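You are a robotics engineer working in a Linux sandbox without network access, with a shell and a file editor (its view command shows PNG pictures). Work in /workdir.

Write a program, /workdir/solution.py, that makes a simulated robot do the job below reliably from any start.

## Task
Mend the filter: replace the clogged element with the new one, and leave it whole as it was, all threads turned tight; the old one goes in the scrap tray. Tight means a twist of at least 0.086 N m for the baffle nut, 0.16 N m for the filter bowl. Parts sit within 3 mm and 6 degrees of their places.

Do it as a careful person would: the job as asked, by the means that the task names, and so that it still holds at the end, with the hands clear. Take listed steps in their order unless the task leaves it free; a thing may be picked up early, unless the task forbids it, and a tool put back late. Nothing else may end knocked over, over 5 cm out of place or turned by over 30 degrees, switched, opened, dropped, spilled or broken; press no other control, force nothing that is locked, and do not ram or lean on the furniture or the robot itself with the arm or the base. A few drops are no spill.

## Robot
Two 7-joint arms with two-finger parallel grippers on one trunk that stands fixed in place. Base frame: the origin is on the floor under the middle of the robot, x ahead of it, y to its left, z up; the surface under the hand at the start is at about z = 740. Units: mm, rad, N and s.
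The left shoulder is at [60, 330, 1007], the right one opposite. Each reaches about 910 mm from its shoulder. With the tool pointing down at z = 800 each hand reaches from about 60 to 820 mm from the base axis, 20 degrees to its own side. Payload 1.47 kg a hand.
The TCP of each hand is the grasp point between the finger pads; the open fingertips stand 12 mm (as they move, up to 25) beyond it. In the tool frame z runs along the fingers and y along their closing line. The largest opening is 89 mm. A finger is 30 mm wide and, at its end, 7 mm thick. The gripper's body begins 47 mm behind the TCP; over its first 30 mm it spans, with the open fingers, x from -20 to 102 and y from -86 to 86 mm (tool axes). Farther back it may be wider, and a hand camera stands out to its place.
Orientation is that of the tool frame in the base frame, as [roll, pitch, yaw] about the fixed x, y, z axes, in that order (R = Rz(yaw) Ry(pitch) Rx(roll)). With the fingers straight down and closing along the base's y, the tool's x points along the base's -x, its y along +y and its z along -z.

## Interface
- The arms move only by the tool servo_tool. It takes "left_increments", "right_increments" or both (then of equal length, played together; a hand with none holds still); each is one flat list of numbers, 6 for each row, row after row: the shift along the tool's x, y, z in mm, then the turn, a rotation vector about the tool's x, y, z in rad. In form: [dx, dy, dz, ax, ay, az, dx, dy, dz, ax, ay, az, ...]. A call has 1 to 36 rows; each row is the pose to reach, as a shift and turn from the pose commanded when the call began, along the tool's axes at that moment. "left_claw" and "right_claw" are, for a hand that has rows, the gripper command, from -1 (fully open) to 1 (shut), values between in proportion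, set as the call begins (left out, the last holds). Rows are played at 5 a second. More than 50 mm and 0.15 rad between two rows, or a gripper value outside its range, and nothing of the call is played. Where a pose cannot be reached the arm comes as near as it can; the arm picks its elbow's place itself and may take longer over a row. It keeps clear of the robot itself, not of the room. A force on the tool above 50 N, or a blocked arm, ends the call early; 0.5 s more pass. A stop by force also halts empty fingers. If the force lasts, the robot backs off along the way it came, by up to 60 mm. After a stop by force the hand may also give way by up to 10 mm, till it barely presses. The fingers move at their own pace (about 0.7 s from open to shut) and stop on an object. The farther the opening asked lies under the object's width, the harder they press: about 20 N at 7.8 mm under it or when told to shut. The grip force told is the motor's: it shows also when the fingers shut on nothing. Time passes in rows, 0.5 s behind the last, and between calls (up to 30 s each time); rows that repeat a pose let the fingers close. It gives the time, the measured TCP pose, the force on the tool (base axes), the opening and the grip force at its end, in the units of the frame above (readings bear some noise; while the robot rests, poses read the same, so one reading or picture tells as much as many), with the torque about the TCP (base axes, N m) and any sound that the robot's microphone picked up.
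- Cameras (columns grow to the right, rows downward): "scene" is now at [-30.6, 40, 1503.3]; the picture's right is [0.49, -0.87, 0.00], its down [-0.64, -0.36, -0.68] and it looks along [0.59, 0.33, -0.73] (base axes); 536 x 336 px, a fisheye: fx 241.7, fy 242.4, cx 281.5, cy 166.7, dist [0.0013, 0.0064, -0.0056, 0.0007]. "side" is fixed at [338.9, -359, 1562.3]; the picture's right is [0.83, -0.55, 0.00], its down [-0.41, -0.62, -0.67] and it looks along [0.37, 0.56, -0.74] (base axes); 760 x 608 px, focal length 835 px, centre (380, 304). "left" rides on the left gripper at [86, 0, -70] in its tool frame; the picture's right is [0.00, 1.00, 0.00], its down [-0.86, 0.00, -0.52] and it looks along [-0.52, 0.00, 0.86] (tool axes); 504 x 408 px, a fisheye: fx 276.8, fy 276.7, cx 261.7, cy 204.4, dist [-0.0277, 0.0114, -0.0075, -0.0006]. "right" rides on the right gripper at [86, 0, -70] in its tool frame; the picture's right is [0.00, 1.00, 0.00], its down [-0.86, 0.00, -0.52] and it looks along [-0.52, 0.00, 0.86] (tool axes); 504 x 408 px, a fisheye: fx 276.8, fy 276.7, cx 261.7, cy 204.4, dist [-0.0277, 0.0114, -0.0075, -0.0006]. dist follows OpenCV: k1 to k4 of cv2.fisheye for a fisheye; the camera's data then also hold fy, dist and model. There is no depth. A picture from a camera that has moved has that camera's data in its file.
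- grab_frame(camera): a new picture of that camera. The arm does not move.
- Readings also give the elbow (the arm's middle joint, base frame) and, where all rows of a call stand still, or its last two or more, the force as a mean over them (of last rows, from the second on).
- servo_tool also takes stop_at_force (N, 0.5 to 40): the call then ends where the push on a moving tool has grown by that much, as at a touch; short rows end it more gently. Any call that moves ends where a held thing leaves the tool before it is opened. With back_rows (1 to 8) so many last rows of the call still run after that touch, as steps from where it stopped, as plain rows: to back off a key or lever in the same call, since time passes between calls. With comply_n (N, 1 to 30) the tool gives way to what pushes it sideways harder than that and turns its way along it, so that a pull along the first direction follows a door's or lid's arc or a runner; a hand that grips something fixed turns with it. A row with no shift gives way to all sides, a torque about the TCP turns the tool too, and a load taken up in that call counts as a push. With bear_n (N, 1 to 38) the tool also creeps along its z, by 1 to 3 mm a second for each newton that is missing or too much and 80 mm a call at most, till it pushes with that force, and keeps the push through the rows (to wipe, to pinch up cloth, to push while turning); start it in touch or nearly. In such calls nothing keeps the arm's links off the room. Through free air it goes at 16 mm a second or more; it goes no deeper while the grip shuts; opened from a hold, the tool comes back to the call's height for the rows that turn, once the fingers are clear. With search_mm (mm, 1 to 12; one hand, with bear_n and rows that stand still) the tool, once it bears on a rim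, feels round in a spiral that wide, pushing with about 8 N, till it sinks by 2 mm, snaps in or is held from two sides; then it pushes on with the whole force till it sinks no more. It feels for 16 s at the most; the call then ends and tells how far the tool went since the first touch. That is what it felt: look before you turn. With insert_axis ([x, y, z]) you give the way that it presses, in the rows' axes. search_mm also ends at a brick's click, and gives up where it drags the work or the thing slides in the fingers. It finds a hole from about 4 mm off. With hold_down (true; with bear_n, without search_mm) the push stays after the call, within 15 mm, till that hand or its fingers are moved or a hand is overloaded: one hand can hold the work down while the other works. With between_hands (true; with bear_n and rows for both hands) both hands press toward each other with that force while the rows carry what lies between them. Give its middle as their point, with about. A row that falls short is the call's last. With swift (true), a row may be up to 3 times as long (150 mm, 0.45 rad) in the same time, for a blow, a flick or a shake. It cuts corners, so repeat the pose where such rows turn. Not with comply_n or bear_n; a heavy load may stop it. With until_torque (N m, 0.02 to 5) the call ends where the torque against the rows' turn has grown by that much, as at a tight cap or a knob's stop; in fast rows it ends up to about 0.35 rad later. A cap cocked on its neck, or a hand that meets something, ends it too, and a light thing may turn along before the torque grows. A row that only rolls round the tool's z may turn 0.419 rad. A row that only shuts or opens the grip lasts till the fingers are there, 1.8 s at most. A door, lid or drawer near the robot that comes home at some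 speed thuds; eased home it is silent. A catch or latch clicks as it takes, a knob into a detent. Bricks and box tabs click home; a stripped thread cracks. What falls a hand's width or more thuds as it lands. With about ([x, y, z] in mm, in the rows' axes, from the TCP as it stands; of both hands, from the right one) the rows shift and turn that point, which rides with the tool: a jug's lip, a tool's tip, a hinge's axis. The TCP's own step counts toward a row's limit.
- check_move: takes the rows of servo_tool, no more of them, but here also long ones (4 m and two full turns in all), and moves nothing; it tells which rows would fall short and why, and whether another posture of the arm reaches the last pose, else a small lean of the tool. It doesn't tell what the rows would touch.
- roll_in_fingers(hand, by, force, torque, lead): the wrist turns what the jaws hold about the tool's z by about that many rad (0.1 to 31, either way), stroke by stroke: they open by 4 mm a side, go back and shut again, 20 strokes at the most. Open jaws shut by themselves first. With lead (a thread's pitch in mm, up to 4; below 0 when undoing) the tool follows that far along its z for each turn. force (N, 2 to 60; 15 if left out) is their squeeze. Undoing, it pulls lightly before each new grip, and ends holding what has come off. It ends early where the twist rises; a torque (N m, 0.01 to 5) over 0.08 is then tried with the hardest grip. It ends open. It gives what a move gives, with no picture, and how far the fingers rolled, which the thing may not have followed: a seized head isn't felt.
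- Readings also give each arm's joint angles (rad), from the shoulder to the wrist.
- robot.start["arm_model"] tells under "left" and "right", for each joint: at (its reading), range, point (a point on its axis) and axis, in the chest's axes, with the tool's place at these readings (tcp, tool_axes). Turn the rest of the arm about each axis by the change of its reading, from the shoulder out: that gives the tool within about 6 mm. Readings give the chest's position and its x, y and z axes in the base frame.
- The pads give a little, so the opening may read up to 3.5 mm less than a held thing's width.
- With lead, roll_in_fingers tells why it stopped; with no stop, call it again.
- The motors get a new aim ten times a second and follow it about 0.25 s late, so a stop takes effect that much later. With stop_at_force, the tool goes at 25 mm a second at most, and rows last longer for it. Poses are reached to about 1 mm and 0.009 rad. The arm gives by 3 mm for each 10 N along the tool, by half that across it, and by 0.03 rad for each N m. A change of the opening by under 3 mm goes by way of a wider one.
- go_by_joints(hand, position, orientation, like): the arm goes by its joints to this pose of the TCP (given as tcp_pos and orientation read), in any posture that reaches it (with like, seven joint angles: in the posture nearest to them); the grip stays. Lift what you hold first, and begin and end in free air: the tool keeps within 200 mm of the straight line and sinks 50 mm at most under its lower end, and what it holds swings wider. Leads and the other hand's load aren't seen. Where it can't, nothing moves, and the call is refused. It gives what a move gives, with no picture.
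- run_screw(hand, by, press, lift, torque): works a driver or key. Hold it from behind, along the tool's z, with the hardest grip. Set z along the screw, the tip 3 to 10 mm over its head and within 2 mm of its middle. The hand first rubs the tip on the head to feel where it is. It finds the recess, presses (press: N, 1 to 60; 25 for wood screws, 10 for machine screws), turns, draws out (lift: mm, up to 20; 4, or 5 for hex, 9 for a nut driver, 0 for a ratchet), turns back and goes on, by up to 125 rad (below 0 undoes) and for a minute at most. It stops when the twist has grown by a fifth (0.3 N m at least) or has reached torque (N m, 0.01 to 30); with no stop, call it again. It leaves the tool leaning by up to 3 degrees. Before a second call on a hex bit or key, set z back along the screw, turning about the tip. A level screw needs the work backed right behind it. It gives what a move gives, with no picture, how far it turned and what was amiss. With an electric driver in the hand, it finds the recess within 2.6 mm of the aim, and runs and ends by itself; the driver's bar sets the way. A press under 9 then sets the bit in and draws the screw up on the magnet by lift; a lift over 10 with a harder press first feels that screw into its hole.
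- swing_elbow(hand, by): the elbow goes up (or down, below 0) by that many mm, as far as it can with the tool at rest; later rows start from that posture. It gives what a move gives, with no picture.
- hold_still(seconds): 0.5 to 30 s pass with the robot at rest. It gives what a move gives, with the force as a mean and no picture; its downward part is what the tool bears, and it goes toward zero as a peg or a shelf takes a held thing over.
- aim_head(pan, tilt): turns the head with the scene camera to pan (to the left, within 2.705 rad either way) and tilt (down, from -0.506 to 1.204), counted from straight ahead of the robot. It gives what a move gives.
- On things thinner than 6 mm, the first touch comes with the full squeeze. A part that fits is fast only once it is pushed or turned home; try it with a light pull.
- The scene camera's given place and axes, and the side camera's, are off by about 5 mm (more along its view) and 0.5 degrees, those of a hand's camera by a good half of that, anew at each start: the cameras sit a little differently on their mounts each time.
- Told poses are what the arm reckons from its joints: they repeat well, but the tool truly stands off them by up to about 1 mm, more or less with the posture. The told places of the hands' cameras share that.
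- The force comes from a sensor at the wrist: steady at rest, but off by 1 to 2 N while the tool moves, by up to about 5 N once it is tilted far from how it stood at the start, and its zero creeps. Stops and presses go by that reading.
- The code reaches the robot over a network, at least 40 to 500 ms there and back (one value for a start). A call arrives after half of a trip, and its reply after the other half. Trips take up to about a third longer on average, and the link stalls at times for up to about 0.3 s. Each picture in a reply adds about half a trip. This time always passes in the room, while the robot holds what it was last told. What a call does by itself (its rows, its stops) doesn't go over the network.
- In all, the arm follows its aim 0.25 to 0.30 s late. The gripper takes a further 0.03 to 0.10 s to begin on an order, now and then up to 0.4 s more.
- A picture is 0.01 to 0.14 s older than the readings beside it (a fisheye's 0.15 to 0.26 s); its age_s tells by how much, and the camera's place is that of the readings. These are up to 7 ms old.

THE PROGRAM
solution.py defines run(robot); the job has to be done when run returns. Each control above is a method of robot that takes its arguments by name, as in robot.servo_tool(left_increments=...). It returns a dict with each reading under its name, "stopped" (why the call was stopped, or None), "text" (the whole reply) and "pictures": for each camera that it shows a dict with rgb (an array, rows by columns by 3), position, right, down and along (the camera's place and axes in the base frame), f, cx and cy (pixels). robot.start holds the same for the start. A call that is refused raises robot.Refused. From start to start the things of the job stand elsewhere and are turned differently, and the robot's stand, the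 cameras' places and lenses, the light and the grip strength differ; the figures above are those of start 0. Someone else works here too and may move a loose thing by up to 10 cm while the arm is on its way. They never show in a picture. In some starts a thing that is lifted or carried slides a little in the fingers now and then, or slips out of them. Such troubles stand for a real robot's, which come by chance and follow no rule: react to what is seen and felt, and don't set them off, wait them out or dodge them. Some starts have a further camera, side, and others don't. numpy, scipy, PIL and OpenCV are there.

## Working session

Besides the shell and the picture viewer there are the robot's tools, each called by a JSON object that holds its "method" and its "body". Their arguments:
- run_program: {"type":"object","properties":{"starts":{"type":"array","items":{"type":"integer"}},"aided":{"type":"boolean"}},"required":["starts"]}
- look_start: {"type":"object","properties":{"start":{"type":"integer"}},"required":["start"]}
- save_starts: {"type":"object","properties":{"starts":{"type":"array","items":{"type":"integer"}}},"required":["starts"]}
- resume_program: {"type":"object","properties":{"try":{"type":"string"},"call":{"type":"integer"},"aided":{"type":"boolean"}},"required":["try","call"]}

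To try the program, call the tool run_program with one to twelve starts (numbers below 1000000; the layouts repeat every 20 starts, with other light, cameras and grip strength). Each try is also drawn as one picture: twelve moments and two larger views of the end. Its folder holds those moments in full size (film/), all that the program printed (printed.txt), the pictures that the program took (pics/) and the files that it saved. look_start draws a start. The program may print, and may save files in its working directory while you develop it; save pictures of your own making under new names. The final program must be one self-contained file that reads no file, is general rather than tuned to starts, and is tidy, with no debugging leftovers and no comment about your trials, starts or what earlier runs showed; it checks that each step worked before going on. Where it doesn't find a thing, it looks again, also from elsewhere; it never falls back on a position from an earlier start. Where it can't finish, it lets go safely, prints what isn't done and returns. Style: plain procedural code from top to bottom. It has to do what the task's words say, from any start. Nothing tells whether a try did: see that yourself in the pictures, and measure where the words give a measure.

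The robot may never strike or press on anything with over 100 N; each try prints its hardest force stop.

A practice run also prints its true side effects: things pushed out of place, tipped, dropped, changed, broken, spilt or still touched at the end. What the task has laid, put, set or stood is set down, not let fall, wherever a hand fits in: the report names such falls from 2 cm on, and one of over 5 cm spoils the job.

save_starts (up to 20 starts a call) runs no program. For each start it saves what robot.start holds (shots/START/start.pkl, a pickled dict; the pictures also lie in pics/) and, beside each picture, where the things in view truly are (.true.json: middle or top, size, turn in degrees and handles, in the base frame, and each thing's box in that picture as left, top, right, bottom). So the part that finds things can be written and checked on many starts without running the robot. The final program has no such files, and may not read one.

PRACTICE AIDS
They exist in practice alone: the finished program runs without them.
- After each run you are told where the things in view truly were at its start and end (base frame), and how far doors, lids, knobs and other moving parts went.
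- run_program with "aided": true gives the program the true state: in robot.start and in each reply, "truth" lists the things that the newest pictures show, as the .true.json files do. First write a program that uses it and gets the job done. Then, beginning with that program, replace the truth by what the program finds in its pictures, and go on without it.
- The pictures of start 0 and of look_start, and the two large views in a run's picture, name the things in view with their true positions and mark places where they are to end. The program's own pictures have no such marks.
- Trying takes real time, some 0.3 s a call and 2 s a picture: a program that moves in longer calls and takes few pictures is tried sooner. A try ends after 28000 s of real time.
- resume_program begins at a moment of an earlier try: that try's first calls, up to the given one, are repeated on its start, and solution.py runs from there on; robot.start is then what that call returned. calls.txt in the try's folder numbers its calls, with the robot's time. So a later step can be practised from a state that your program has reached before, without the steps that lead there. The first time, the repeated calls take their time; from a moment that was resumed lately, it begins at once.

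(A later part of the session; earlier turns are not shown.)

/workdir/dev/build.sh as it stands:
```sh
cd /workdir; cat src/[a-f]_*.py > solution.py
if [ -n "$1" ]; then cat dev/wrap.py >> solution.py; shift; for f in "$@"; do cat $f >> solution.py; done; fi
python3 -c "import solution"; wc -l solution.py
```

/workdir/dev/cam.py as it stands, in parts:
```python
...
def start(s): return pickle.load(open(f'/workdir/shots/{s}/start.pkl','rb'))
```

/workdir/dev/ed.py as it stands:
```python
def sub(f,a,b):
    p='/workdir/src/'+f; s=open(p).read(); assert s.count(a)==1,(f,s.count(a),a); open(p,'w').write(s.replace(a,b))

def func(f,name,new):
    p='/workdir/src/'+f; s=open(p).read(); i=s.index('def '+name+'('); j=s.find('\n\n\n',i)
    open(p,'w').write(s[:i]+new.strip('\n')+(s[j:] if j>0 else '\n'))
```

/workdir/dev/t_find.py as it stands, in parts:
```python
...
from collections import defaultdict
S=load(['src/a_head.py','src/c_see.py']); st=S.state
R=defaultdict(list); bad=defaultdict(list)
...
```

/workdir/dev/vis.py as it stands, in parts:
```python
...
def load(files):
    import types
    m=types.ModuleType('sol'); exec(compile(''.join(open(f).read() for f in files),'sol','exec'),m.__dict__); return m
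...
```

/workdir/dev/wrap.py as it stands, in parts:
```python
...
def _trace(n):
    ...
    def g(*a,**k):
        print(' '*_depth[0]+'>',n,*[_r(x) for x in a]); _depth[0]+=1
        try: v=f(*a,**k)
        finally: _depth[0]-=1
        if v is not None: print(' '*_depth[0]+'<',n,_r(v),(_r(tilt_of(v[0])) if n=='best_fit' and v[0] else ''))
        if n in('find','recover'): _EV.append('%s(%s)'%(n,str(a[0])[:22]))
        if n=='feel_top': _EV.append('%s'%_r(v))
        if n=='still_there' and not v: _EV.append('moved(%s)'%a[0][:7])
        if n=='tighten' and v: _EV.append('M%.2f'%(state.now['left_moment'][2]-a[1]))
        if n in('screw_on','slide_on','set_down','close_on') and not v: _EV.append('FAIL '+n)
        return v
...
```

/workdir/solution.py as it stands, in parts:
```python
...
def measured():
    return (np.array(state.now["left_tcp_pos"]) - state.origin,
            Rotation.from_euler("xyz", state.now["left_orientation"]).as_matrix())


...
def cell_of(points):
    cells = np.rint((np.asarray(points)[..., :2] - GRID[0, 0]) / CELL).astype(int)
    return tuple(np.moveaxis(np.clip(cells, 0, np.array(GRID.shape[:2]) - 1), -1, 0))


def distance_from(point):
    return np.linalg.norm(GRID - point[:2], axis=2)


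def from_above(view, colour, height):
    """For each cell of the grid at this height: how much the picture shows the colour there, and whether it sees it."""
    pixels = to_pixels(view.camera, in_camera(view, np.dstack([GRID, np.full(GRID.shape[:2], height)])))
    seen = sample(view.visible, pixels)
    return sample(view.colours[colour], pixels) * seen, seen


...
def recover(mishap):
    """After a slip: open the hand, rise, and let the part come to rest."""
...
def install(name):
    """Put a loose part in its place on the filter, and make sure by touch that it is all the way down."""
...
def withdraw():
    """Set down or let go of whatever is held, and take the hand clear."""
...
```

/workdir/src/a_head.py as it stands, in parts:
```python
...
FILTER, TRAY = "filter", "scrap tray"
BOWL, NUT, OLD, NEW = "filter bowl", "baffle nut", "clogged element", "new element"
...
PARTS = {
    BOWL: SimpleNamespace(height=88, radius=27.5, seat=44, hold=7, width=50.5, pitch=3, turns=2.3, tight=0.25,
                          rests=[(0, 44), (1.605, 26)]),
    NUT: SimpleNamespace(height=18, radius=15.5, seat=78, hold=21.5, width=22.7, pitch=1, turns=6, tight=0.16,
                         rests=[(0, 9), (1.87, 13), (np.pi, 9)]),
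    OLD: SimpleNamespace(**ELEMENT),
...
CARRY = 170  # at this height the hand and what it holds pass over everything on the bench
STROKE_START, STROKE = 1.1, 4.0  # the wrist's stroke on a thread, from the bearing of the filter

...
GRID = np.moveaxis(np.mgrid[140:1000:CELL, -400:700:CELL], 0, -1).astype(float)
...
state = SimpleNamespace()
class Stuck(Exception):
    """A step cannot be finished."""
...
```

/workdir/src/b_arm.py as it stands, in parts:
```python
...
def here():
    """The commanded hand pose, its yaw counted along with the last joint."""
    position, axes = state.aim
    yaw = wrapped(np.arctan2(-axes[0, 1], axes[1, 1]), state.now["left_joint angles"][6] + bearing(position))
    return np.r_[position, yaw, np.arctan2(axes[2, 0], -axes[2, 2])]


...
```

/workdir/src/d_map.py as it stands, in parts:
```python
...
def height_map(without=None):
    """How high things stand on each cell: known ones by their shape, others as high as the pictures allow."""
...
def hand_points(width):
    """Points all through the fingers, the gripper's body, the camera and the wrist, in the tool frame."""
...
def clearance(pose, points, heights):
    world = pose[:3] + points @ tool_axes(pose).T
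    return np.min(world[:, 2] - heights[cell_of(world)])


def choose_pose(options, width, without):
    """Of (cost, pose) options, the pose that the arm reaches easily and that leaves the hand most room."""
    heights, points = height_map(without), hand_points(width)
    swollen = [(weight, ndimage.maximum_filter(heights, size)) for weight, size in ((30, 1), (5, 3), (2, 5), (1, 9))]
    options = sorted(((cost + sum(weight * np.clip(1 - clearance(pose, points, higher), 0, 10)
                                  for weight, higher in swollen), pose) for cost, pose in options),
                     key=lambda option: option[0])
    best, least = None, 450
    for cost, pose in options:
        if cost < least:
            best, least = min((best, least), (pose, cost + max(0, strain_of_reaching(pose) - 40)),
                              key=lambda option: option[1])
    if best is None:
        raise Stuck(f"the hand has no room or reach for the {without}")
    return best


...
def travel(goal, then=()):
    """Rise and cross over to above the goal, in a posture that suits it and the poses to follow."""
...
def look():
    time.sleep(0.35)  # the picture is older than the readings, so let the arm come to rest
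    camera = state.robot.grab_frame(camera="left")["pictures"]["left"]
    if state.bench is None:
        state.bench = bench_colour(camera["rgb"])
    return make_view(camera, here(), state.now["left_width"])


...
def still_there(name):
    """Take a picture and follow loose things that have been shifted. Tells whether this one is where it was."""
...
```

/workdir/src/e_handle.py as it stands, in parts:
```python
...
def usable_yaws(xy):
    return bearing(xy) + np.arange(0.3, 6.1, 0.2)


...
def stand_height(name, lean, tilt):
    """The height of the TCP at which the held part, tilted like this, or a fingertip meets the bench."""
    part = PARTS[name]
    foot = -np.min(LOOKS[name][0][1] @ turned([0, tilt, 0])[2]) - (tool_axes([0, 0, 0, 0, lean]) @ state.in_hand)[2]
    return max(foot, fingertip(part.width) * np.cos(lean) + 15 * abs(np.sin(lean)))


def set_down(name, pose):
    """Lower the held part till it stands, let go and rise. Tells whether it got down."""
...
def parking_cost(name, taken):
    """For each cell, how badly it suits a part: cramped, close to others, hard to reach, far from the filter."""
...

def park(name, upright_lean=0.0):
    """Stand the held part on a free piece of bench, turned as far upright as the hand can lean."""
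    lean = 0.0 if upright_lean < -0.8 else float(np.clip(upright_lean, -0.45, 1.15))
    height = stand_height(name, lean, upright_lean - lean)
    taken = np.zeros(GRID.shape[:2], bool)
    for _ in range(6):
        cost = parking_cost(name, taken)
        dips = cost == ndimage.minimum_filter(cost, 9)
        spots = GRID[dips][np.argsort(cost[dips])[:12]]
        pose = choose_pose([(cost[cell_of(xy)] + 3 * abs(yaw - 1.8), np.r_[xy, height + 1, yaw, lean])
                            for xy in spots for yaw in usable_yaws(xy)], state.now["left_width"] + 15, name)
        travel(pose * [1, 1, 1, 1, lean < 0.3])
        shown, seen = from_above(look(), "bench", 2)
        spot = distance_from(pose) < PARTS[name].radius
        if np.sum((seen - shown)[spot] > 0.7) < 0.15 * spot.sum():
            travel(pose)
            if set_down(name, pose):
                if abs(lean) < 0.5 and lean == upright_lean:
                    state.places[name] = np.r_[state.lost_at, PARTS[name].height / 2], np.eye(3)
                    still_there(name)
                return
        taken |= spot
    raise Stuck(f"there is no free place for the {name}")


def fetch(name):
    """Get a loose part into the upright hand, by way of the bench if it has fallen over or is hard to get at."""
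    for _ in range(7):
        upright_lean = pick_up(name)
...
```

{"method": "run_program", "body": {"starts": [34,27,29,25], "aided": true}}

```text
start 34: the program ran to its end; ended at 653 s after 330 calls; force stops 0; side effects: none; picture: runs/017_start34/film.png
truly, at the start (base frame, mm): new element middle [734.0, 99.0, 757.0], turned 127.0 degrees; baffle nut middle [598.0, -10.0, 827.0], turned -90.0 degrees; filter bowl middle [598.0, -10.0, 828.0], turned -90.0 degrees; clogged element middle [598.0, -10.0, 801.0], turned -90.0 degrees; scrap tray top [467.0, -46.0, 744.0], turned -172.0 degrees; ejector plate middle [443.0, -223.0, 772.0], turned -90.0 degrees; scrap tray middle [467.0, -46.0, 755.0], turned -172.0 degrees; spares tray middle [528.0, 150.0, 746.0], turned -90.0 degrees; core plate middle [558.0, -213.0, 749.0], turned -90.0 degrees
truly, at the end (base frame, mm): new element middle [597.0, -10.0, 801.0], turned 127.0 degrees; baffle nut middle [598.0, -10.0, 827.0], turned 25.0 degrees; filter bowl middle [598.0, -10.0, 828.0], turned 146.0 degrees; clogged element middle [467.0, -46.0, 761.0], turned -20.0 degrees; scrap tray top [467.0, -46.0, 744.0], turned -172.0 degrees; scrap tray middle [467.0, -46.0, 755.0], turned -172.0 degrees; spares tray middle [528.0, 150.0, 746.0], turned -90.0 degrees; core plate middle [558.0, -213.0, 749.0], turned -90.0 degrees; cavity plate middle [673.0, -213.0, 751.0], turned -90.0 degrees; ejector plate middle [443.0, -223.0, 772.0], turned -90.0 degrees; leaflet middle [944.0, 205.0, 873.0], turned -82.0 degrees; spacer block middle [443.0, -623.0, 757.0], turned -90.0 degrees
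['The filter is mended.'] calls 330 pics 25 {'out': 449, 'F': 6} -0.39 -0.4 -0.3 0.33 0.13 M0.16 -0.3 M0.25 -0.0

start 27: the program ran to its end; ended at 581 s after 312 calls; force stops 0; side effects: none; picture: runs/017_start27/film.png
truly, at the start (base frame, mm): new element middle [376.0, 23.0, 757.0], turned 68.0 degrees; baffle nut middle [498.0, -10.0, 827.0], turned -90.0 degrees; filter bowl middle [498.0, -10.0, 828.0], turned -90.0 degrees; clogged element middle [498.0, -10.0, 801.0], turned -90.0 degrees; scrap tray top [594.0, 158.0, 744.0], turned -120.0 degrees; spares tray middle [428.0, 150.0, 746.0], turned -90.0 degrees; ejector plate middle [343.0, -223.0, 772.0], turned -90.0 degrees; core plate middle [458.0, -213.0, 749.0], turned -90.0 degrees; scrap tray middle [594.0, 158.0, 755.0], turned -120.0 degrees; cavity plate middle [573.0, -213.0, 751.0], turned -90.0 degrees
truly, at the end (base frame, mm): new element middle [498.0, -10.0, 801.0], turned 17.0 degrees; baffle nut middle [498.0, -10.0, 827.0], turned 16.0 degrees; filter bowl middle [498.0, -10.0, 828.0], turned 138.0 degrees; clogged element middle [594.0, 157.0, 761.0], turned -36.0 degrees; scrap tray top [594.0, 158.0, 744.0], turned -120.0 degrees; spares tray middle [428.0, 150.0, 746.0], turned -90.0 degrees; scrap tray middle [594.0, 158.0, 755.0], turned -120.0 degrees; core plate middle [458.0, -213.0, 749.0], turned -90.0 degrees; cavity plate middle [573.0, -213.0, 751.0], turned -90.0 degrees; ejector plate middle [343.0, -223.0, 772.0], turned -90.0 degrees; leaflet middle [812.0, 221.0, 873.0], turned -88.0 degrees; spacer block middle [343.0, -623.0, 757.0], turned -90.0 degrees
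['The filter is mended.'] calls 312 pics 21 {'out': 441, 'F': 8} -0.09 0.2 -0.1 0.53 0.63 M0.18 0.1 M0.25 0.4

start 29: the program ran to its end; ended at 658 s after 304 calls; force stops 0; side effects: none; picture: runs/017_start29/film.png
truly, at the start (base frame, mm): new element middle [389.0, -23.0, 757.0], turned 113.0 degrees; baffle nut middle [498.0, -10.0, 827.0], turned -90.0 degrees; filter bowl middle [498.0, -10.0, 828.0], turned -90.0 degrees; clogged element middle [498.0, -10.0, 801.0], turned -90.0 degrees; scrap tray top [608.0, 129.0, 744.0], turned -106.0 degrees; core plate middle [458.0, -213.0, 749.0], turned -90.0 degrees; ejector plate middle [343.0, -223.0, 772.0], turned -90.0 degrees; cavity plate middle [573.0, -213.0, 751.0], turned -90.0 degrees; spares tray middle [428.0, 150.0, 746.0], turned -90.0 degrees
truly, at the end (base frame, mm): new element middle [497.0, -10.0, 801.0], turned 66.0 degrees; baffle nut middle [498.0, -10.0, 827.0], turned 44.0 degrees; filter bowl middle [498.0, -10.0, 828.0], turned 142.0 degrees; clogged element middle [606.0, 129.0, 761.0], turned 54.0 degrees; scrap tray top [608.0, 129.0, 744.0], turned -106.0 degrees; scrap tray middle [608.0, 129.0, 755.0], turned -106.0 degrees; spares tray middle [428.0, 150.0, 746.0], turned -90.0 degrees; core plate middle [458.0, -213.0, 749.0], turned -90.0 degrees; cavity plate middle [573.0, -213.0, 751.0], turned -90.0 degrees; ejector plate middle [343.0, -223.0, 772.0], turned -90.0 degrees; leaflet middle [823.0, 85.0, 873.0], turned -98.0 degrees; spacer block middle [343.0, -623.0, 757.0], turned -90.0 degrees
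['The filter is mended.'] calls 304 pics 21 {'out': 383, 'F': 7} 0.11 -0.2 -0.5 0.33 0.33 M0.16 -0.4 M0.26 -0.0

start 25: the program ran to its end; ended at 695 s after 302 calls; force stops 0; side effects: none; picture: runs/017_start25/film.png
truly, at the start (base frame, mm): new element middle [669.0, 38.0, 757.0], turned -111.0 degrees; baffle nut middle [548.0, -10.0, 827.0], turned -90.0 degrees; filter bowl middle [548.0, -10.0, 828.0], turned -90.0 degrees; clogged element middle [548.0, -10.0, 801.0], turned -90.0 degrees; scrap tray top [649.0, 191.0, 744.0], turned -87.0 degrees; spares tray middle [478.0, 150.0, 746.0], turned -90.0 degrees; ejector plate middle [393.0, -223.0, 772.0], turned -90.0 degrees; core plate middle [508.0, -213.0, 749.0], turned -90.0 degrees
truly, at the end (base frame, mm): new element middle [549.0, -10.0, 801.0], turned -154.0 degrees; baffle nut middle [548.0, -10.0, 827.0], turned 0.0 degrees; filter bowl middle [548.0, -10.0, 828.0], turned 135.0 degrees; clogged element middle [650.0, 189.0, 761.0], turned -23.0 degrees; scrap tray top [649.0, 191.0, 744.0], turned -87.0 degrees; spares tray middle [478.0, 150.0, 746.0], turned -90.0 degrees; core plate middle [508.0, -213.0, 749.0], turned -90.0 degrees; cavity plate middle [623.0, -213.0, 751.0], turned -90.0 degrees; scrap tray middle [649.0, 191.0, 755.0], turned -87.0 degrees; leaflet middle [849.0, 74.0, 873.0], turned -86.0 degrees; ejector plate middle [393.0, -223.0, 772.0], turned -90.0 degrees; spacer block middle [393.0, -623.0, 757.0], turned -90.0 degrees
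['The filter is mended.'] calls 302 pics 21 {'out': 371, 'F': 5} -1.29 0.2 -0.3 0.53 0.53 M0.16 -0.2 M0.28 0.1
```

```bash
cd /workdir && cat > dev/slip.py <<'E'

_H={'n':0,'held':None,'k':0,'plan':None}
def _hook(s,name,k):
    if _H['plan'] is None:
        rng=np.random.default_rng(int(abs(sum(s.start['left_tcp_pos']))*10)+int(s.start['pictures']['left']['rgb'].sum())%1000)
        _H['plan']={int(c):int(rng.integers(1,4)) for c in rng.choice(np.arange(1,8),3,replace=False)}
    if state.held!=_H['held'] and not state.held: _H['k']=0
    _H['held']=state.held
    if state.held and name=='servo_tool' and here()[2]>160:
        if _H['k']==0: _H['n']+=1
        _H['k']+=1
        if _H['plan'].get(_H['n'])==_H['k']:
            s.r.servo_tool(left_increments=[0]*6,left_claw=1-2*(state.now['left_width']+6)/89); s.r.servo_tool(left_increments=[0]*6,left_claw=1); s.n+=2
            _EV.append('\n  DROP(%s #%d)'%(state.held[:7],s.n)); print('DROP')
E
sed -i "s/if n in('find','recover'): _EV.append('%s(%s)'%(n,str(a\[0\])\[:22\]))/if n=='recover': _EV.append('recover(%s)'%str(a[0])[4:40])\n        if n=='find': _EV.append('find(%s err%d tilt%d\/%s)'%(a[0][:4],np.linalg.norm(state.places[a[0]][0]+state.origin-_T.get(a[0],{}).get('centre',0)),np.degrees(tilt_of(state.places[a[0]])),_T.get(a[0],{}).get('tilt')))\n        if n=='pick_up' and abs(v)>.02: _EV.append('lean%.2f'%v)/" dev/wrap.py; sh dev/build.sh dev dev/slip.py
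```

```text
1203 solution.py
```

{"method": "run_program", "body": {"starts": [20,26,30,33], "aided": true}}

```text
start 20: the program ran to its end; ended at 717 s after 360 calls; force stops 0; side effects: none; picture: runs/018_start20/film.png
truly, at the start (base frame, mm): new element middle [557.0, 135.0, 757.0], turned 148.0 degrees; baffle nut middle [548.0, 40.0, 827.0], turned -90.0 degrees; filter bowl middle [548.0, 40.0, 828.0], turned -90.0 degrees; clogged element middle [548.0, 40.0, 801.0], turned -90.0 degrees; scrap tray top [691.0, 201.0, 744.0], turned -123.0 degrees; ejector plate middle [393.0, -173.0, 772.0], turned -90.0 degrees; core plate middle [508.0, -163.0, 749.0], turned -90.0 degrees; spares tray middle [478.0, 200.0, 746.0], turned -90.0 degrees; cavity plate middle [623.0, -163.0, 751.0], turned -90.0 degrees
truly, at the end (base frame, mm): new element middle [549.0, 40.0, 801.0], turned -144.0 degrees; baffle nut middle [548.0, 40.0, 827.0], turned 39.0 degrees; filter bowl middle [548.0, 40.0, 828.0], turned 146.0 degrees; clogged element middle [692.0, 199.0, 761.0], turned -49.0 degrees; scrap tray top [691.0, 201.0, 744.0], turned -123.0 degrees; spares tray middle [478.0, 200.0, 746.0], turned -90.0 degrees; core plate middle [508.0, -163.0, 749.0], turned -90.0 degrees; cavity plate middle [623.0, -163.0, 751.0], turned -90.0 degrees; scrap tray middle [691.0, 201.0, 755.0], turned -123.0 degrees; ejector plate middle [393.0, -173.0, 772.0], turned -90.0 degrees; spacer block middle [393.0, -573.0, 757.0], turned -90.0 degrees; leaflet middle [894.0, 253.0, 873.0], turned -91.0 degrees; spacer block middle [393.0, -643.0, 757.0], turned -90.0 degrees
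['The filter is mended.'] calls 360 pics 28 {'out': 433, 'F': 5} -0.49 0.3 
  DROP(filter  #72) recover(filter bowl slipped out of the finge) None find(filt err0 tilt0/0) -0.1 0.73 
  DROP(clogged #178) recover(clogged element slipped out of the f) 0.73 
  DROP(new ele #215) recover(new element slipped out of the finge) None find(new  err1 tilt0/0) 0.73 M0.16 -0.1 M0.27 0.3

start 26: the program ran to its end; ended at 890 s after 431 calls; force stops 0; side effects: none; picture: runs/018_start26/film.png
truly, at the start (base frame, mm): new element middle [398.0, 52.0, 757.0], turned -177.0 degrees; baffle nut middle [498.0, 40.0, 827.0], turned -90.0 degrees; filter bowl middle [498.0, 40.0, 828.0], turned -90.0 degrees; clogged element middle [498.0, 40.0, 801.0], turned -90.0 degrees; scrap tray top [585.0, 210.0, 744.0], turned -103.0 degrees; core plate middle [458.0, -163.0, 749.0], turned -90.0 degrees; ejector plate middle [343.0, -173.0, 772.0], turned -90.0 degrees; cavity plate middle [573.0, -163.0, 751.0], turned -90.0 degrees; spares tray middle [428.0, 200.0, 746.0], turned -90.0 degrees; scrap tray middle [585.0, 210.0, 755.0], turned -103.0 degrees
truly, at the end (base frame, mm): new element middle [498.0, 40.0, 801.0], turned 47.0 degrees; baffle nut middle [498.0, 40.0, 827.0], turned 36.0 degrees; filter bowl middle [498.0, 40.0, 828.0], turned 151.0 degrees; clogged element middle [585.0, 210.0, 761.0], turned -46.0 degrees; scrap tray top [585.0, 210.0, 744.0], turned -103.0 degrees; spares tray middle [428.0, 200.0, 746.0], turned -90.0 degrees; scrap tray middle [585.0, 210.0, 755.0], turned -103.0 degrees; core plate middle [458.0, -163.0, 749.0], turned -90.0 degrees; cavity plate middle [573.0, -163.0, 751.0], turned -90.0 degrees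; ejector plate middle [343.0, -173.0, 772.0], turned -90.0 degrees; spacer block middle [343.0, -573.0, 757.0], turned -90.0 degrees; spacer block middle [343.0, -643.0, 757.0], turned -90.0 degrees; leaflet middle [828.0, 285.0, 873.0], turned -74.0 degrees
['The filter is mended.'] calls 431 pics 41 {'out': 433, 'F': 7} -0.29 0.0 -0.3 0.53 
  DROP(new ele #185) recover(new element slipped out of the finge) None find(new  err1 tilt0/0) 
  DROP(new ele #212) recover(new element slipped out of the finge) None find(new  err1 tilt90/90) lean1.22 find(new  err0 tilt0/0) 
  DROP(new ele #276) recover(new element slipped out of the finge) 0.33 0.23 M0.18 -0.3 M0.25 -0.2

start 30: the program ran to its end; ended at 805 s after 374 calls; force stops 0; side effects: none; picture: runs/018_start30/film.png
truly, at the start (base frame, mm): new element middle [437.0, 163.0, 757.0], turned 56.0 degrees; baffle nut middle [498.0, 90.0, 827.0], turned -90.0 degrees; filter bowl middle [498.0, 90.0, 828.0], turned -90.0 degrees; clogged element middle [498.0, 90.0, 801.0], turned -90.0 degrees; scrap tray top [613.0, 197.0, 744.0], turned -110.0 degrees; spares tray middle [428.0, 250.0, 746.0], turned -90.0 degrees; ejector plate middle [343.0, -123.0, 772.0], turned -90.0 degrees; core plate middle [458.0, -113.0, 749.0], turned -90.0 degrees; cavity plate middle [573.0, -113.0, 751.0], turned -90.0 degrees
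truly, at the end (base frame, mm): new element middle [498.0, 90.0, 801.0], turned 5.0 degrees; baffle nut middle [498.0, 90.0, 827.0], turned 29.0 degrees; filter bowl middle [498.0, 90.0, 828.0], turned -135.0 degrees; clogged element middle [612.0, 196.0, 761.0], turned -62.0 degrees; scrap tray top [613.0, 197.0, 744.0], turned -110.0 degrees; scrap tray middle [613.0, 197.0, 755.0], turned -110.0 degrees; spares tray middle [428.0, 250.0, 746.0], turned -90.0 degrees; core plate middle [458.0, -113.0, 749.0], turned -90.0 degrees; cavity plate middle [573.0, -113.0, 751.0], turned -90.0 degrees; ejector plate middle [343.0, -123.0, 772.0], turned -90.0 degrees; spacer block middle [343.0, -523.0, 757.0], turned -90.0 degrees; spacer block middle [343.0, -593.0, 757.0], turned -90.0 degrees; leaflet middle [808.0, 316.0, 873.0], turned -92.0 degrees
['The filter is mended.'] calls 374 pics 21 {'out': 312, 'F': 6} -0.29 0.1 
  DROP(filter  #67) recover(filter bowl slipped out of the finge) 5.9 recover(filter bowl slipped out of the finge) 5.8 
  DROP(filter  #106) recover(filter bowl slipped out of the finge) 6.1 -0.4 0.63 0.53 M0.18 -0.2 M0.26 0.1

start 33: the program ran to its end; ended at 738 s after 392 calls; force stops 0; side effects: filter element old was dropped, not set down; picture: runs/018_start33/film.png
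truly, at the start (base frame, mm): new element middle [484.0, 364.0, 757.0], turned -124.0 degrees; baffle nut middle [448.0, 40.0, 827.0], turned -90.0 degrees; filter bowl middle [448.0, 40.0, 828.0], turned -90.0 degrees; clogged element middle [448.0, 40.0, 801.0], turned -90.0 degrees; scrap tray top [510.0, 253.0, 744.0], turned -69.0 degrees; core plate middle [408.0, -163.0, 749.0], turned -90.0 degrees; ejector plate middle [293.0, -173.0, 772.0], turned -90.0 degrees; cavity plate middle [523.0, -163.0, 751.0], turned -90.0 degrees; spares tray middle [378.0, 200.0, 746.0], turned -90.0 degrees; scrap tray middle [510.0, 253.0, 755.0], turned -69.0 degrees
truly, at the end (base frame, mm): new element middle [448.0, 40.0, 801.0], turned -176.0 degrees; baffle nut middle [448.0, 40.0, 827.0], turned 21.0 degrees; filter bowl middle [448.0, 40.0, 828.0], turned 137.0 degrees; clogged element middle [509.0, 257.0, 757.0], turned 166.0 degrees; scrap tray top [510.0, 253.0, 744.0], turned -69.0 degrees; spares tray middle [378.0, 200.0, 746.0], turned -90.0 degrees; core plate middle [408.0, -163.0, 749.0], turned -90.0 degrees; cavity plate middle [523.0, -163.0, 751.0], turned -90.0 degrees; scrap tray middle [510.0, 253.0, 755.0], turned -69.0 degrees; leaflet middle [746.0, 165.0, 873.0], turned -76.0 degrees; ejector plate middle [293.0, -173.0, 772.0], turned -90.0 degrees; spacer block middle [293.0, -573.0, 757.0], turned -90.0 degrees; spacer block middle [293.0, -643.0, 757.0], turned -90.0 degrees
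['The filter is mended.'] calls 392 pics 32 {'out': 447, 'F': 6} 0.11 0.2 
  DROP(filter  #74) recover(filter bowl slipped out of the finge) 6.3 -0.1 0.63 
  DROP(clogged #192) recover(clogged element slipped out of the f) None find(clog err0 tilt0/0) 
  DROP(clogged #230) recover(clogged element slipped out of the f) find(clog err0 tilt90/90) lean1.57 -0.57 M0.18 -1.1 M0.26 -0.8
```

```bash
cd /workdir && cat > dev/f.sh <<'E'
sed "s/'left_incr': //; s/servo //; s/(left hand): //; s/the force on the tool changed.*/TOUCH/; s/, / /g; s/^ *//; s/'//g; s/ q \[[^]]*\] \[[^]]*\]//; s/ t [0-9.]* / /; s/stop_at_f/sf/; s/left_claw/claw/" | grep -v "go_by\|> travel\|close_on\|still_there\|> feel_down\|holds_fast" | cut -c1-${1:-135}
E
grep -A200 "< pick_up 1.57" runs/018_start33/log.txt | grep -m1 -A12 "> set_down" | sh dev/f.sh 190; echo; grep -A75 "> screw_on filter" runs/018_start30/log.txt | grep "until_tor\|feel_down\|tighten\|bear" | sh dev/f.sh;  grep -A75 "> screw_on filter" runs/018_start30/log.txt | grep -A9 "> tighten" | sh dev/f.sh; echo; grep -A75 "> screw_on filter" runs/018_start26/log.txt | grep "until_tor\|feel_down\|tighten\|bear" | sh dev/f.sh; grep -B8 -m2 "Trying again" runs/018_start30/log.txt | tail -8 | sh dev/f.sh
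```

```text
> set_down clogged element [510.04 251.55 31.84 1.33 0.0]
#257 {[6]} [510.1 251.8 77.39] y1.33 F [0.4 0.2 -0.2] M 0.0 w 24.8 IN [-5 -1 14] 90 
#258 {[54] sf: 3} [510.1 251.2 43.99] y1.33 F [0.2 0.4 -0.1] M 0.0 w 24.8 IN [-6  0 14] 91 
#259 {[102] sf: 2.5} [510.6 251.6 30.59] y1.33 F [0.7 -0.1 0.3] M -0.01 w 24.8 IN [-6  0 14] 91 row 13 TOUCH
< feel_down -1.24 
#260 {[6] claw: 0.13} [510.6 251.6 30.59] y1.33 F [0.4 0.2 0.0] M 0.01 w 38.9  
#261 {[36]} [510.3 251.1 170.09] y1.33 F [0.2 0.2 -0.7] M -0.01 w 38.9  
< set_down True 
#262 PIC 25 [(new [484 364 757] 0) (baf [332 -19 749] 0) (fil [561 43 784] 0) (clo [509 257 757] 90) (scr [510 253 755] 0)]
> install new element

< feel_down 0.69 
#345 {[30] bear_n: 2} [498.3 91.1 102.59] y-1.68 F [-0.5 -0.4 2.7] M 0.01 w 50.0 IN [-1  0  8] 0 
#346 {[60] until_tor: 0.07} [498.1 91.0 100.29] y0.60 F [-0.1 -0.5 0.4] M -0.01 w 50.0 IN [ 1 -1  8] 0 
#352 {[60] until_tor: 0.07} [497.3 90.3 97.69] y0.60 F [-1.9 -2.5 0.4] M 0.04 w 50.8 IN [ 0 -1  7] 0 
#356 {[162] until_tor: 0.07} [497.8 91.0 96.49] y0.60 F [1.5 -3.6 -0.1] M 0.04 w 50.3 IN [ 0 -1  8] 0 
#360 {[162] until_tor: 0.07} [498.2 91.3 96.39] y-1.94 F [0.5 -1.4 0.8] M -0.14 w 50.0 IN [-1  0  8] 0 row 4 the torque grew by the amo
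> tighten filter bowl 0.01
< tighten True 
< feel_down 0.1 
> tighten filter bowl 0.01
#361 {[12]} [498.2 91.3 96.39] y-1.97 F [0.3 -0.7 0.3] M 0.15 w 50.0 IN [-1  0  8] 0 
#362 {[12]} [498.2 91.3 96.39] y-2.02 F [-0.2 -0.7 0.2] M 0.19 w 50.0 IN [-1  0  8] 0 
#363 {[12]} [498.2 91.2 96.39] y-2.07 F [-0.1 -0.3 0.2] M 0.2 w 50.0 IN [-1  0  8] 0 
#364 {[12]} [498.2 91.2 96.29] y-2.12 F [-0.1 -0.2 0.1] M 0.25 w 50.0 IN [-1  0  8] 0 
#365 {[12]} [498.2 91.2 96.29] y-2.17 F [-0.5 -0.7 -0.2] M 0.27 w 50.0 IN [-1  1  8] 0 
< tighten True 
< screw_on True 
#366 {[6] claw: -0.44} [498.2 91.2 96.29] y-2.18 F [-0.3 -0.3 0.4] M 0.01 w 63.9  
> feel_top filter bowl

< feel_down -0.01 
#399 {[30] bear_n: 2} [497.7 40.8 101.89] y-1.77 F [2.5 2.2 2.2] M -0.01 w 50.8 IN [-1  0  8] 0 
#400 {[60] until_tor: 0.07} [497.9 39.4 100.69] y1.97 F [2.8 1.7 1.0] M -0.02 w 50.8 IN [0 0 7] 0 row 8 the torque grew by the amount a
> tighten filter bowl 0.0
< tighten False 
#409 {[60] until_tor: 0.07} [498.5 40.5 98.69] y0.51 F [2.8 2.2 -0.1] M 0.03 w 50.8 IN [1 0 7] 0 
#413 {[162] until_tor: 0.07} [498.1 40.3 97.19] y0.51 F [2.6 1.8 3.0] M 0.03 w 50.2 IN [0 0 8] 0 
#417 {[162] until_tor: 0.07} [497.0 40.2 95.99] y3.02 F [1.0 0.8 0.3] M -0.12 w 50.5 IN [1 0 8] 0 row 11 the torque grew by the amount 
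> tighten filter bowl 0.0
< tighten True 
< feel_down -0.2 
#85 {[84] claw: -0.47} [498.0 91.3 102.49] y0.61 F [-0.2 0.0 -0.2] M -0.01 w 65.6  
#86 {[6]} [497.9 90.9 102.59] y0.61 F [0.0 -0.3 -0.2] M 0.0 w 65.6  
#87 {[6] claw: 1.0} [498.0 90.8 102.79] y0.61 F [-0.3 -0.2 -0.3] M -0.02 w 50.0  
#88 {[60]} [496.8 92.0 102.99] y2.64 F [-1.0 1.6 -0.1] M 0.01 w 50.3 IN [2 1 9] 0 row 7 the held thing left the tool; the commanded p
> recover the filter bowl slipped out of the fingers
Trying again: the filter bowl slipped out of the fingers.
```

```bash
cd /workdir; cat > dev/slip.py <<'E'

_H={'n':0,'held':None,'k':0,'plan':None,'shut':False}
def _hook(s,name,k):
    if _H['plan'] is None:
        rng=np.random.default_rng(int(abs(sum(s.start['left_tcp_pos']))*10)+int(s.start['pictures']['left']['rgb'].sum())%1000)
        _H['rng']=rng; _H['plan']={BOWL:2,NUT:2,OLD:0,NEW:0}
    if _H['shut']: s.r.servo_tool(left_increments=[0]*6,left_claw=1); s.n+=1; _H['shut']=False; return
    if state.held and name=='servo_tool' and here()[2]>160 and _H['plan'][state.held] and np.hypot(*k['left_increments'][-6:-4])>20 and np.linalg.norm(here()[:2]-state.places[FILTER][0][:2])>30 and _H['rng'].random()<.6:
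        _H['plan'][state.held]-=1; k['left_claw']=1-2*(state.now['left_width']+6)/89; _H['shut']=True
        _EV.append('\n  DROP(%s #%d)'%(state.held[:7],s.n)); print('DROP')
E
sh dev/build.sh dev dev/slip.py
```

```text
1199 solution.py
```

{"method": "run_program", "body": {"starts": [40,43,46,52,56], "aided": true}}

```text
start 40: the program ran to its end; ended at 786 s after 407 calls; force stops 0; side effects: none; picture: runs/019_start40/film.png
truly, at the start (base frame, mm): new element middle [557.0, 135.0, 757.0], turned 148.0 degrees; baffle nut middle [548.0, 40.0, 827.0], turned -90.0 degrees; filter bowl middle [548.0, 40.0, 828.0], turned -90.0 degrees; clogged element middle [548.0, 40.0, 801.0], turned -90.0 degrees; scrap tray top [691.0, 201.0, 744.0], turned -123.0 degrees; ejector plate middle [393.0, -173.0, 772.0], turned -90.0 degrees; core plate middle [508.0, -163.0, 749.0], turned -90.0 degrees; spares tray middle [478.0, 200.0, 746.0], turned -90.0 degrees; cavity plate middle [623.0, -163.0, 751.0], turned -90.0 degrees
truly, at the end (base frame, mm): new element middle [548.0, 41.0, 801.0], turned 48.0 degrees; baffle nut middle [548.0, 40.0, 827.0], turned 44.0 degrees; filter bowl middle [548.0, 40.0, 828.0], turned 142.0 degrees; clogged element middle [692.0, 199.0, 761.0], turned -48.0 degrees; scrap tray top [691.0, 201.0, 744.0], turned -123.0 degrees; spares tray middle [478.0, 200.0, 746.0], turned -90.0 degrees; core plate middle [508.0, -163.0, 749.0], turned -90.0 degrees; cavity plate middle [623.0, -163.0, 751.0], turned -90.0 degrees; scrap tray middle [691.0, 201.0, 755.0], turned -123.0 degrees; ejector plate middle [393.0, -173.0, 772.0], turned -90.0 degrees; spacer block middle [393.0, -573.0,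 757.0], turned -90.0 degrees; leaflet middle [894.0, 253.0, 873.0], turned -91.0 degrees; spacer block middle [393.0, -643.0, 757.0], turned -90.0 degrees
['The filter is mended.'] calls 407 pics 43 {'out': 442, 'F': 9} 0.31 -0.0 
  DROP(filter  #68) heard: thud recover(filter bowl slipped out of the finge) None find(filt err1 tilt91/92) -0.0 0.23 0.43 moved(baffle ) M0.21 -0.2 lean1.26 
  DROP(filter  #296) heard: thud recover(filter bowl slipped out of the finge) None find(filt err1 tilt91/92) lean1.26 find(filt err0 tilt0/0) M0.26 0.2

start 43: the program ran to its end; ended at 795 s after 373 calls; force stops 0; side effects: none; picture: runs/019_start43/film.png
truly, at the start (base frame, mm): new element middle [446.0, -36.0, 757.0], turned -135.0 degrees; baffle nut middle [548.0, -10.0, 827.0], turned -90.0 degrees; filter bowl middle [548.0, -10.0, 828.0], turned -90.0 degrees; clogged element middle [548.0, -10.0, 801.0], turned -90.0 degrees; scrap tray top [609.0, 180.0, 744.0], turned -82.0 degrees; core plate middle [508.0, -213.0, 749.0], turned -90.0 degrees; ejector plate middle [393.0, -223.0, 772.0], turned -90.0 degrees; cavity plate middle [623.0, -213.0, 751.0], turned -90.0 degrees; spares tray middle [478.0, 150.0, 746.0], turned -90.0 degrees
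truly, at the end (base frame, mm): new element middle [547.0, -10.0, 801.0], turned -172.0 degrees; baffle nut middle [548.0, -10.0, 827.0], turned 41.0 degrees; filter bowl middle [548.0, -10.0, 828.0], turned 100.0 degrees; clogged element middle [607.0, 179.0, 761.0], turned -25.0 degrees; scrap tray top [609.0, 180.0, 744.0], turned -82.0 degrees; spares tray middle [478.0, 150.0, 746.0], turned -90.0 degrees; scrap tray middle [609.0, 180.0, 755.0], turned -82.0 degrees; core plate middle [508.0, -213.0, 749.0], turned -90.0 degrees; leaflet middle [805.0, 94.0, 873.0], turned -90.0 degrees; cavity plate middle [623.0, -213.0, 751.0], turned -90.0 degrees; ejector plate middle [393.0, -223.0, 772.0], turned -90.0 degrees; spacer block middle [393.0, -623.0, 757.0], turned -90.0 degrees
['The filter is mended.'] calls 373 pics 31 {'out': 452, 'F': 8} -0.89 -0.0 -0.4 0.43 0.23 
  DROP(baffle  #209) heard: thud recover(baffle nut slipped out of the finger) None find(baff err1 tilt0/0) 
  DROP(baffle  #238) heard: thud recover(baffle nut slipped out of the finger) None find(baff err1 tilt0/0) M0.16 -0.5 M0.29 -0.0

start 46: the program ran to its end; ended at 713 s after 343 calls; force stops 0; side effects: none; picture: runs/019_start46/film.png
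truly, at the start (base frame, mm): new element middle [398.0, 52.0, 757.0], turned -177.0 degrees; baffle nut middle [498.0, 40.0, 827.0], turned -90.0 degrees; filter bowl middle [498.0, 40.0, 828.0], turned -90.0 degrees; clogged element middle [498.0, 40.0, 801.0], turned -90.0 degrees; scrap tray top [585.0, 210.0, 744.0], turned -103.0 degrees; ejector plate middle [343.0, -173.0, 772.0], turned -90.0 degrees; core plate middle [458.0, -163.0, 749.0], turned -90.0 degrees; cavity plate middle [573.0, -163.0, 751.0], turned -90.0 degrees; spares tray middle [428.0, 200.0, 746.0], turned -90.0 degrees
truly, at the end (base frame, mm): new element middle [498.0, 40.0, 801.0], turned 86.0 degrees; baffle nut middle [498.0, 40.0, 827.0], turned 67.0 degrees; filter bowl middle [728.0, -91.0, 766.0], turned 76.0 degrees; clogged element middle [586.0, 209.0, 761.0], turned 55.0 degrees; scrap tray top [585.0, 210.0, 744.0], turned -103.0 degrees; spares tray middle [428.0, 200.0, 746.0], turned -90.0 degrees; scrap tray middle [585.0, 210.0, 755.0], turned -103.0 degrees; core plate middle [458.0, -163.0, 749.0], turned -90.0 degrees; cavity plate middle [573.0, -163.0, 751.0], turned -90.0 degrees; ejector plate middle [343.0, -173.0, 772.0], turned -90.0 degrees; spacer block middle [343.0, -573.0, 757.0], turned -90.0 degrees; leaflet middle [828.0, 285.0, 873.0], turned -74.0 degrees; spacer block middle [343.0, -643.0, 757.0], turned -90.0 degrees
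['Stopped: the hand has no room or reach for the filter bowl. Not done: install the filter bowl'] calls 343 pics 33 {'out': 403, 'F': 6} 0.31 -0.2 -0.3 
  DROP(baffle  #144) heard: thud recover(baffle nut slipped out of the finger) None find(baff err0 tilt0/0) 0.13 0.33 
  DROP(baffle  #216) heard: thud recover(baffle nut slipped out of the finger) None find(baff err0 tilt0/0) moved(baffle ) M0.19 -0.4 
  DROP(filter  #322) heard: thud recover(filter bowl slipped out of the finge) None find(filt err0 tilt91/92)

start 52: the program ran to its end; ended at 2602 s after 1186 calls; force stops 0; side effects: filter bowl on the floor; picture: runs/019_start52/film.png
truly, at the start (base frame, mm): new element middle [575.0, 368.0, 757.0], turned -15.0 degrees; baffle nut middle [648.0, 90.0, 827.0], turned -90.0 degrees; filter bowl middle [648.0, 90.0, 828.0], turned -90.0 degrees; clogged element middle [648.0, 90.0, 801.0], turned -90.0 degrees; scrap tray top [718.0, 258.0, 744.0], turned -101.0 degrees; ejector plate middle [493.0, -123.0, 772.0], turned -90.0 degrees; spares tray middle [578.0, 250.0, 746.0], turned -90.0 degrees; core plate middle [608.0, -113.0, 749.0], turned -90.0 degrees
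truly, at the end (base frame, mm): new element middle [649.0, 90.0, 801.0], turned -53.0 degrees; baffle nut middle [648.0, 90.0, 827.0], turned 172.0 degrees; filter bowl middle [380.0, -2.0, 26.0], turned -100.0 degrees; clogged element middle [718.0, 256.0, 761.0], turned -52.0 degrees; scrap tray top [718.0, 258.0, 744.0], turned -101.0 degrees; spares tray middle [578.0, 250.0, 746.0], turned -90.0 degrees; scrap tray middle [718.0, 258.0, 755.0], turned -101.0 degrees; core plate middle [608.0, -113.0, 749.0], turned -90.0 degrees; cavity plate middle [723.0, -113.0, 751.0], turned -90.0 degrees; ejector plate middle [493.0, -123.0, 772.0], turned -90.0 degrees; leaflet middle [967.0, 214.0, 873.0], turned -109.0 degrees; spacer block middle [493.0, -523.0, 757.0], turned -90.0 degrees; spacer block middle [493.0, -593.0, 757.0], turned -90.0 degrees
['Stopped: the filter bowl could not be gripped. Not done: install the filter bowl'] calls 1186 pics 369 {'out': 432, 'F': 5} -0.19 -0.0 
  DROP(filter  #71) heard: thud, thud, thud recover(filter bowl slipped out of the finge) None find(filt err794 tilt91/92) -0.2 
  DROP(baffle  #225) heard: thud recover(baffle nut slipped out of the finger) None find(baff err0 tilt0/0) 0.23 0.13 
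  DROP(baffle  #299) heard: thud recover(baffle nut slipped out of the finger) None find(baff err0 tilt0/0) M0.16 -0.5 find(filt err808 tilt107/92) find(filt err808 tilt108/92) moved(filter ) find(filt err794 tilt91/92) moved(filter ) find(filt err793 tilt91/92) moved(filter ) find(filt err794 tilt91/92) moved(filter ) find(filt err808 tilt114/92) moved(filter ) find(filt err808 tilt114/92) moved(filter ) find(filt err794 tilt91/92) moved(filter ) find(filt err794 tilt91/92) moved(filter ) find(filt err808 tilt108/92) moved(filter )

start 56: the program ran to its end; ended at 1017 s after 467 calls; force stops 0; side effects: none; picture: runs/019_start56/film.png
truly, at the start (base frame, mm): new element middle [388.0, 67.0, 757.0], turned -114.0 degrees; baffle nut middle [448.0, 90.0, 827.0], turned -90.0 degrees; filter bowl middle [448.0, 90.0, 828.0], turned -90.0 degrees; clogged element middle [448.0, 90.0, 801.0], turned -90.0 degrees; scrap tray top [521.0, 223.0, 744.0], turned -97.0 degrees; spares tray middle [378.0, 250.0, 746.0], turned -90.0 degrees; cavity plate middle [523.0, -113.0, 751.0], turned -90.0 degrees; core plate middle [408.0, -113.0, 749.0], turned -90.0 degrees; scrap tray middle [521.0, 223.0, 755.0], turned -97.0 degrees; ejector plate middle [293.0, -123.0, 772.0], turned -90.0 degrees
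truly, at the end (base frame, mm): new element middle [448.0, 90.0, 801.0], turned -84.0 degrees; baffle nut middle [359.0, 34.0, 753.0], turned 141.0 degrees; filter bowl middle [564.0, 69.0, 766.0], turned 86.0 degrees; clogged element middle [521.0, 222.0, 761.0], turned -37.0 degrees; scrap tray top [522.0, 223.0, 744.0], turned -97.0 degrees; core plate middle [408.0, -113.0, 749.0], turned -90.0 degrees; ejector plate middle [293.0, -123.0, 772.0], turned -90.0 degrees; spares tray middle [378.0, 250.0, 746.0], turned -90.0 degrees; cavity plate middle [523.0, -113.0, 751.0], turned -90.0 degrees; scrap tray middle [522.0, 223.0, 755.0], turned -97.0 degrees; spacer block middle [293.0, -523.0, 757.0], turned -90.0 degrees; spacer block middle [293.0, -593.0, 757.0], turned -90.0 degrees; pin holder middle [508.0, -583.0, 754.0], turned -90.0 degrees
['Stopped: the baffle nut could not be stood up. Not done: install the baffle nut, install the filter bowl'] calls 467 pics 69 {'out': 457, 'F': 8} -0.19 -0.0 
  DROP(filter  #66) heard: thud 
  DROP(filter  #69) recover(filter bowl slipped out of the finge) None find(filt err0 tilt91/92) -0.2 0.23 0.13 
  DROP(baffle  #218) heard: thud recover(baffle nut slipped out of the finger) None find(baff err1 tilt180/180) lean2.79 
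  DROP(baffle  #251) heard: thud recover(baffle nut slipped out of the finger) None find(baff err1 tilt180/180) lean2.79 find(baff err1 tilt107/111) lean2.27 find(baff err0 tilt180/180) lean2.79 find(baff err1 tilt107/111) lean2.27 find(baff err1 tilt107/111) lean2.27 find(baff err1 tilt107/111) lean2.27 find(baff err0 tilt180/180) lean2.79
```

```bash
cd /workdir && python3 - <<'E'
import sys,re; sys.path.insert(0,'dev')
from ed import *
sub('a_head.py','(1.87, 13)','(1.93, 13)')
sub('a_head.py','''STROKE_START,''','''LEAN_BACK, LEAN_FORTH = -0.35, 1.15  # a fallen part is gripped at the one lean and stood up at the other
STROKE_START,''')
func('d_map.py','choose_pose','''
def choose_pose(options, width, name, other_leans=()):
    """Of (cost, pose) options, the pose that the arm reaches easily and that leaves the hand most room."""
    def variants(pose):
        return [pose, *(np.r_[pose[:4], lean] for lean in other_leans)]

    def crowding(pose):
        return sum(weight * np.clip(1 - clearance(pose, points, higher), 0, 10) for weight, higher in swollen)

    heights, points = height_map(without=name), hand_points(width)
    heights[heights == 0] = -20
    swollen = [(weight, ndimage.maximum_filter(heights, size)) for weight, size in ((30, 1), (5, 3), (2, 5), (1, 9))]
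    options = [(cost + max(map(crowding, variants(pose))), pose) for cost, pose in options]
    best, least = None, 450
    for cost, pose in sorted(options, key=lambda option: option[0]):
        if cost < least:
            cost += max(0, max(map(strain_of_reaching, variants(pose))) - 40)
            best, least = min((best, least), (pose, cost), key=lambda option: option[1])
    if best is None:
        raise Stuck(f"the hand has no room or reach for the {name}")
    return best
''')
func('e_handle.py','park','''
def park(name, upright_lean=0.0):
    """Stand the held part on a free piece of bench, or lay it so that the next grip can stand it up."""
    part = PARTS[name]
    lean = float(np.clip(upright_lean, -0.45, LEAN_FORTH))
    stands = abs(upright_lean - lean) < 0.85 * np.arctan2(part.radius, part.height / 2)
    if not stands:
        lean = float(np.clip(upright_lean - np.sign(upright_lean) * part.rests[1][0], -0.45, LEAN_FORTH))
    height, taken = stand_height(name, lean, upright_lean - lean), np.zeros(GRID.shape[:2], bool)
    for _ in range(6):
        cost = parking_cost(name, taken)
        dips = cost == ndimage.minimum_filter(cost, 9)
        options = [(cost[cell_of(xy)] + 3 * abs(yaw - 1.8), np.r_[xy, height + 1, yaw, lean])
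                   for xy in GRID[dips][np.argsort(cost[dips])[:12]] for yaw in usable_yaws(xy)]
        pose = choose_pose(options, state.now["left_width"] + 15, name, [0 if stands else LEAN_BACK])
        travel(pose * [1, 1, 1, 1, lean < 0.3])
        shown, seen = from_above(look(), "bench", 2)
        spot = distance_from(pose) < part.radius
        if np.sum((seen - shown)[spot] > 0.7) < 0.15 * spot.sum():
            travel(pose)
            if set_down(name, pose):
                if abs(lean) < 0.5 and lean == upright_lean:
                    state.places[name] = np.r_[state.lost_at, part.height / 2], np.eye(3)
                    still_there(name)
                return
        taken |= spot
    raise Stuck(f"there is no free place for the {name}")
''')
E
sed -i 's/if _H\[.shut.\]: s.r.servo_tool(left_increments=\[0\]\*6/if _H["shut"]: s.r.servo_tool(left_increments=[0]*36/' dev/slip.py
cat > dev/res.py <<'E'

# resume support: RES=(run, picture index whose places apply, [steps])
def _run(robot):
    L=_pk.load(open('/workdir/runs/%s/log.pkl'%RES[0],'rb')); vars(state).update(_pk.load(open('/workdir/runs/%s/state.pkl'%RES[0],'rb')))
    e=[e for e in L if int(e['tag'])<=RES[1]][-1]
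    vars(state).update(robot=robot,now=robot.start,held=None,places=e['places']); state.aim=measured(); state.lost_at=here()[:2]
    try: RES[2](); print('The end')
    except (Stuck,Mishap) as x: print('Stopped',x)
E
sh dev/build.sh dev dev/res.py; cat >> solution.py <<'E'
def _go():
    state.places.pop(NUT,None); recover('xxxxx'); install(NUT); install(BOWL); withdraw()
RES=('019_start56',253,_go)
E
```

```text
1206 solution.py
```

{"method": "resume_program", "body": {"try": "019_start56", "call": 253, "aided": true}}

```text
start 56: the program ran to its end; ended at 602 s after 27 calls; force stops 0; side effects: filter baffle is still touched; picture: runs/020_start56/film.png
truly, at the start (base frame, mm): new element middle [388.0, 67.0, 757.0], turned -114.0 degrees; baffle nut middle [448.0, 90.0, 827.0], turned -90.0 degrees; filter bowl middle [448.0, 90.0, 828.0], turned -90.0 degrees; clogged element middle [448.0, 90.0, 801.0], turned -90.0 degrees; scrap tray top [521.0, 223.0, 744.0], turned -97.0 degrees; spares tray middle [378.0, 250.0, 746.0], turned -90.0 degrees; cavity plate middle [523.0, -113.0, 751.0], turned -90.0 degrees; core plate middle [408.0, -113.0, 749.0], turned -90.0 degrees; scrap tray middle [521.0, 223.0, 755.0], turned -97.0 degrees; ejector plate middle [293.0, -123.0, 772.0], turned -90.0 degrees
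truly, at the end (base frame, mm): new element middle [448.0, 90.0, 801.0], turned -84.0 degrees; baffle nut middle [339.0, 22.0, 888.0], turned 113.0 degrees; filter bowl middle [564.0, 69.0, 766.0], turned 86.0 degrees; clogged element middle [521.0, 222.0, 761.0], turned -37.0 degrees; scrap tray top [522.0, 223.0, 744.0], turned -97.0 degrees; ejector plate middle [293.0, -123.0, 772.0], turned -90.0 degrees; core plate middle [408.0, -113.0, 749.0], turned -90.0 degrees; spares tray middle [378.0, 250.0, 746.0], turned -90.0 degrees; cavity plate middle [523.0, -113.0, 751.0], turned -90.0 degrees; scrap tray middle [522.0, 223.0, 755.0], turned -97.0 degrees; spacer block middle [293.0, -523.0, 757.0], turned -90.0 degrees; spacer block middle [293.0, -593.0, 757.0], turned -90.0 degrees; pin holder middle [508.0, -583.0, 754.0], turned -90.0 degrees
['Stopped stopped in row 6 (left hand): the arm was blocked (forearm on something outside); the commanded pose is now the measured one'] calls 27 pics 6 {'out': 513, 'F': 1} recover(x) find(baff err1 tilt180/180) lean2.79 the left forearm leant on something, up
```

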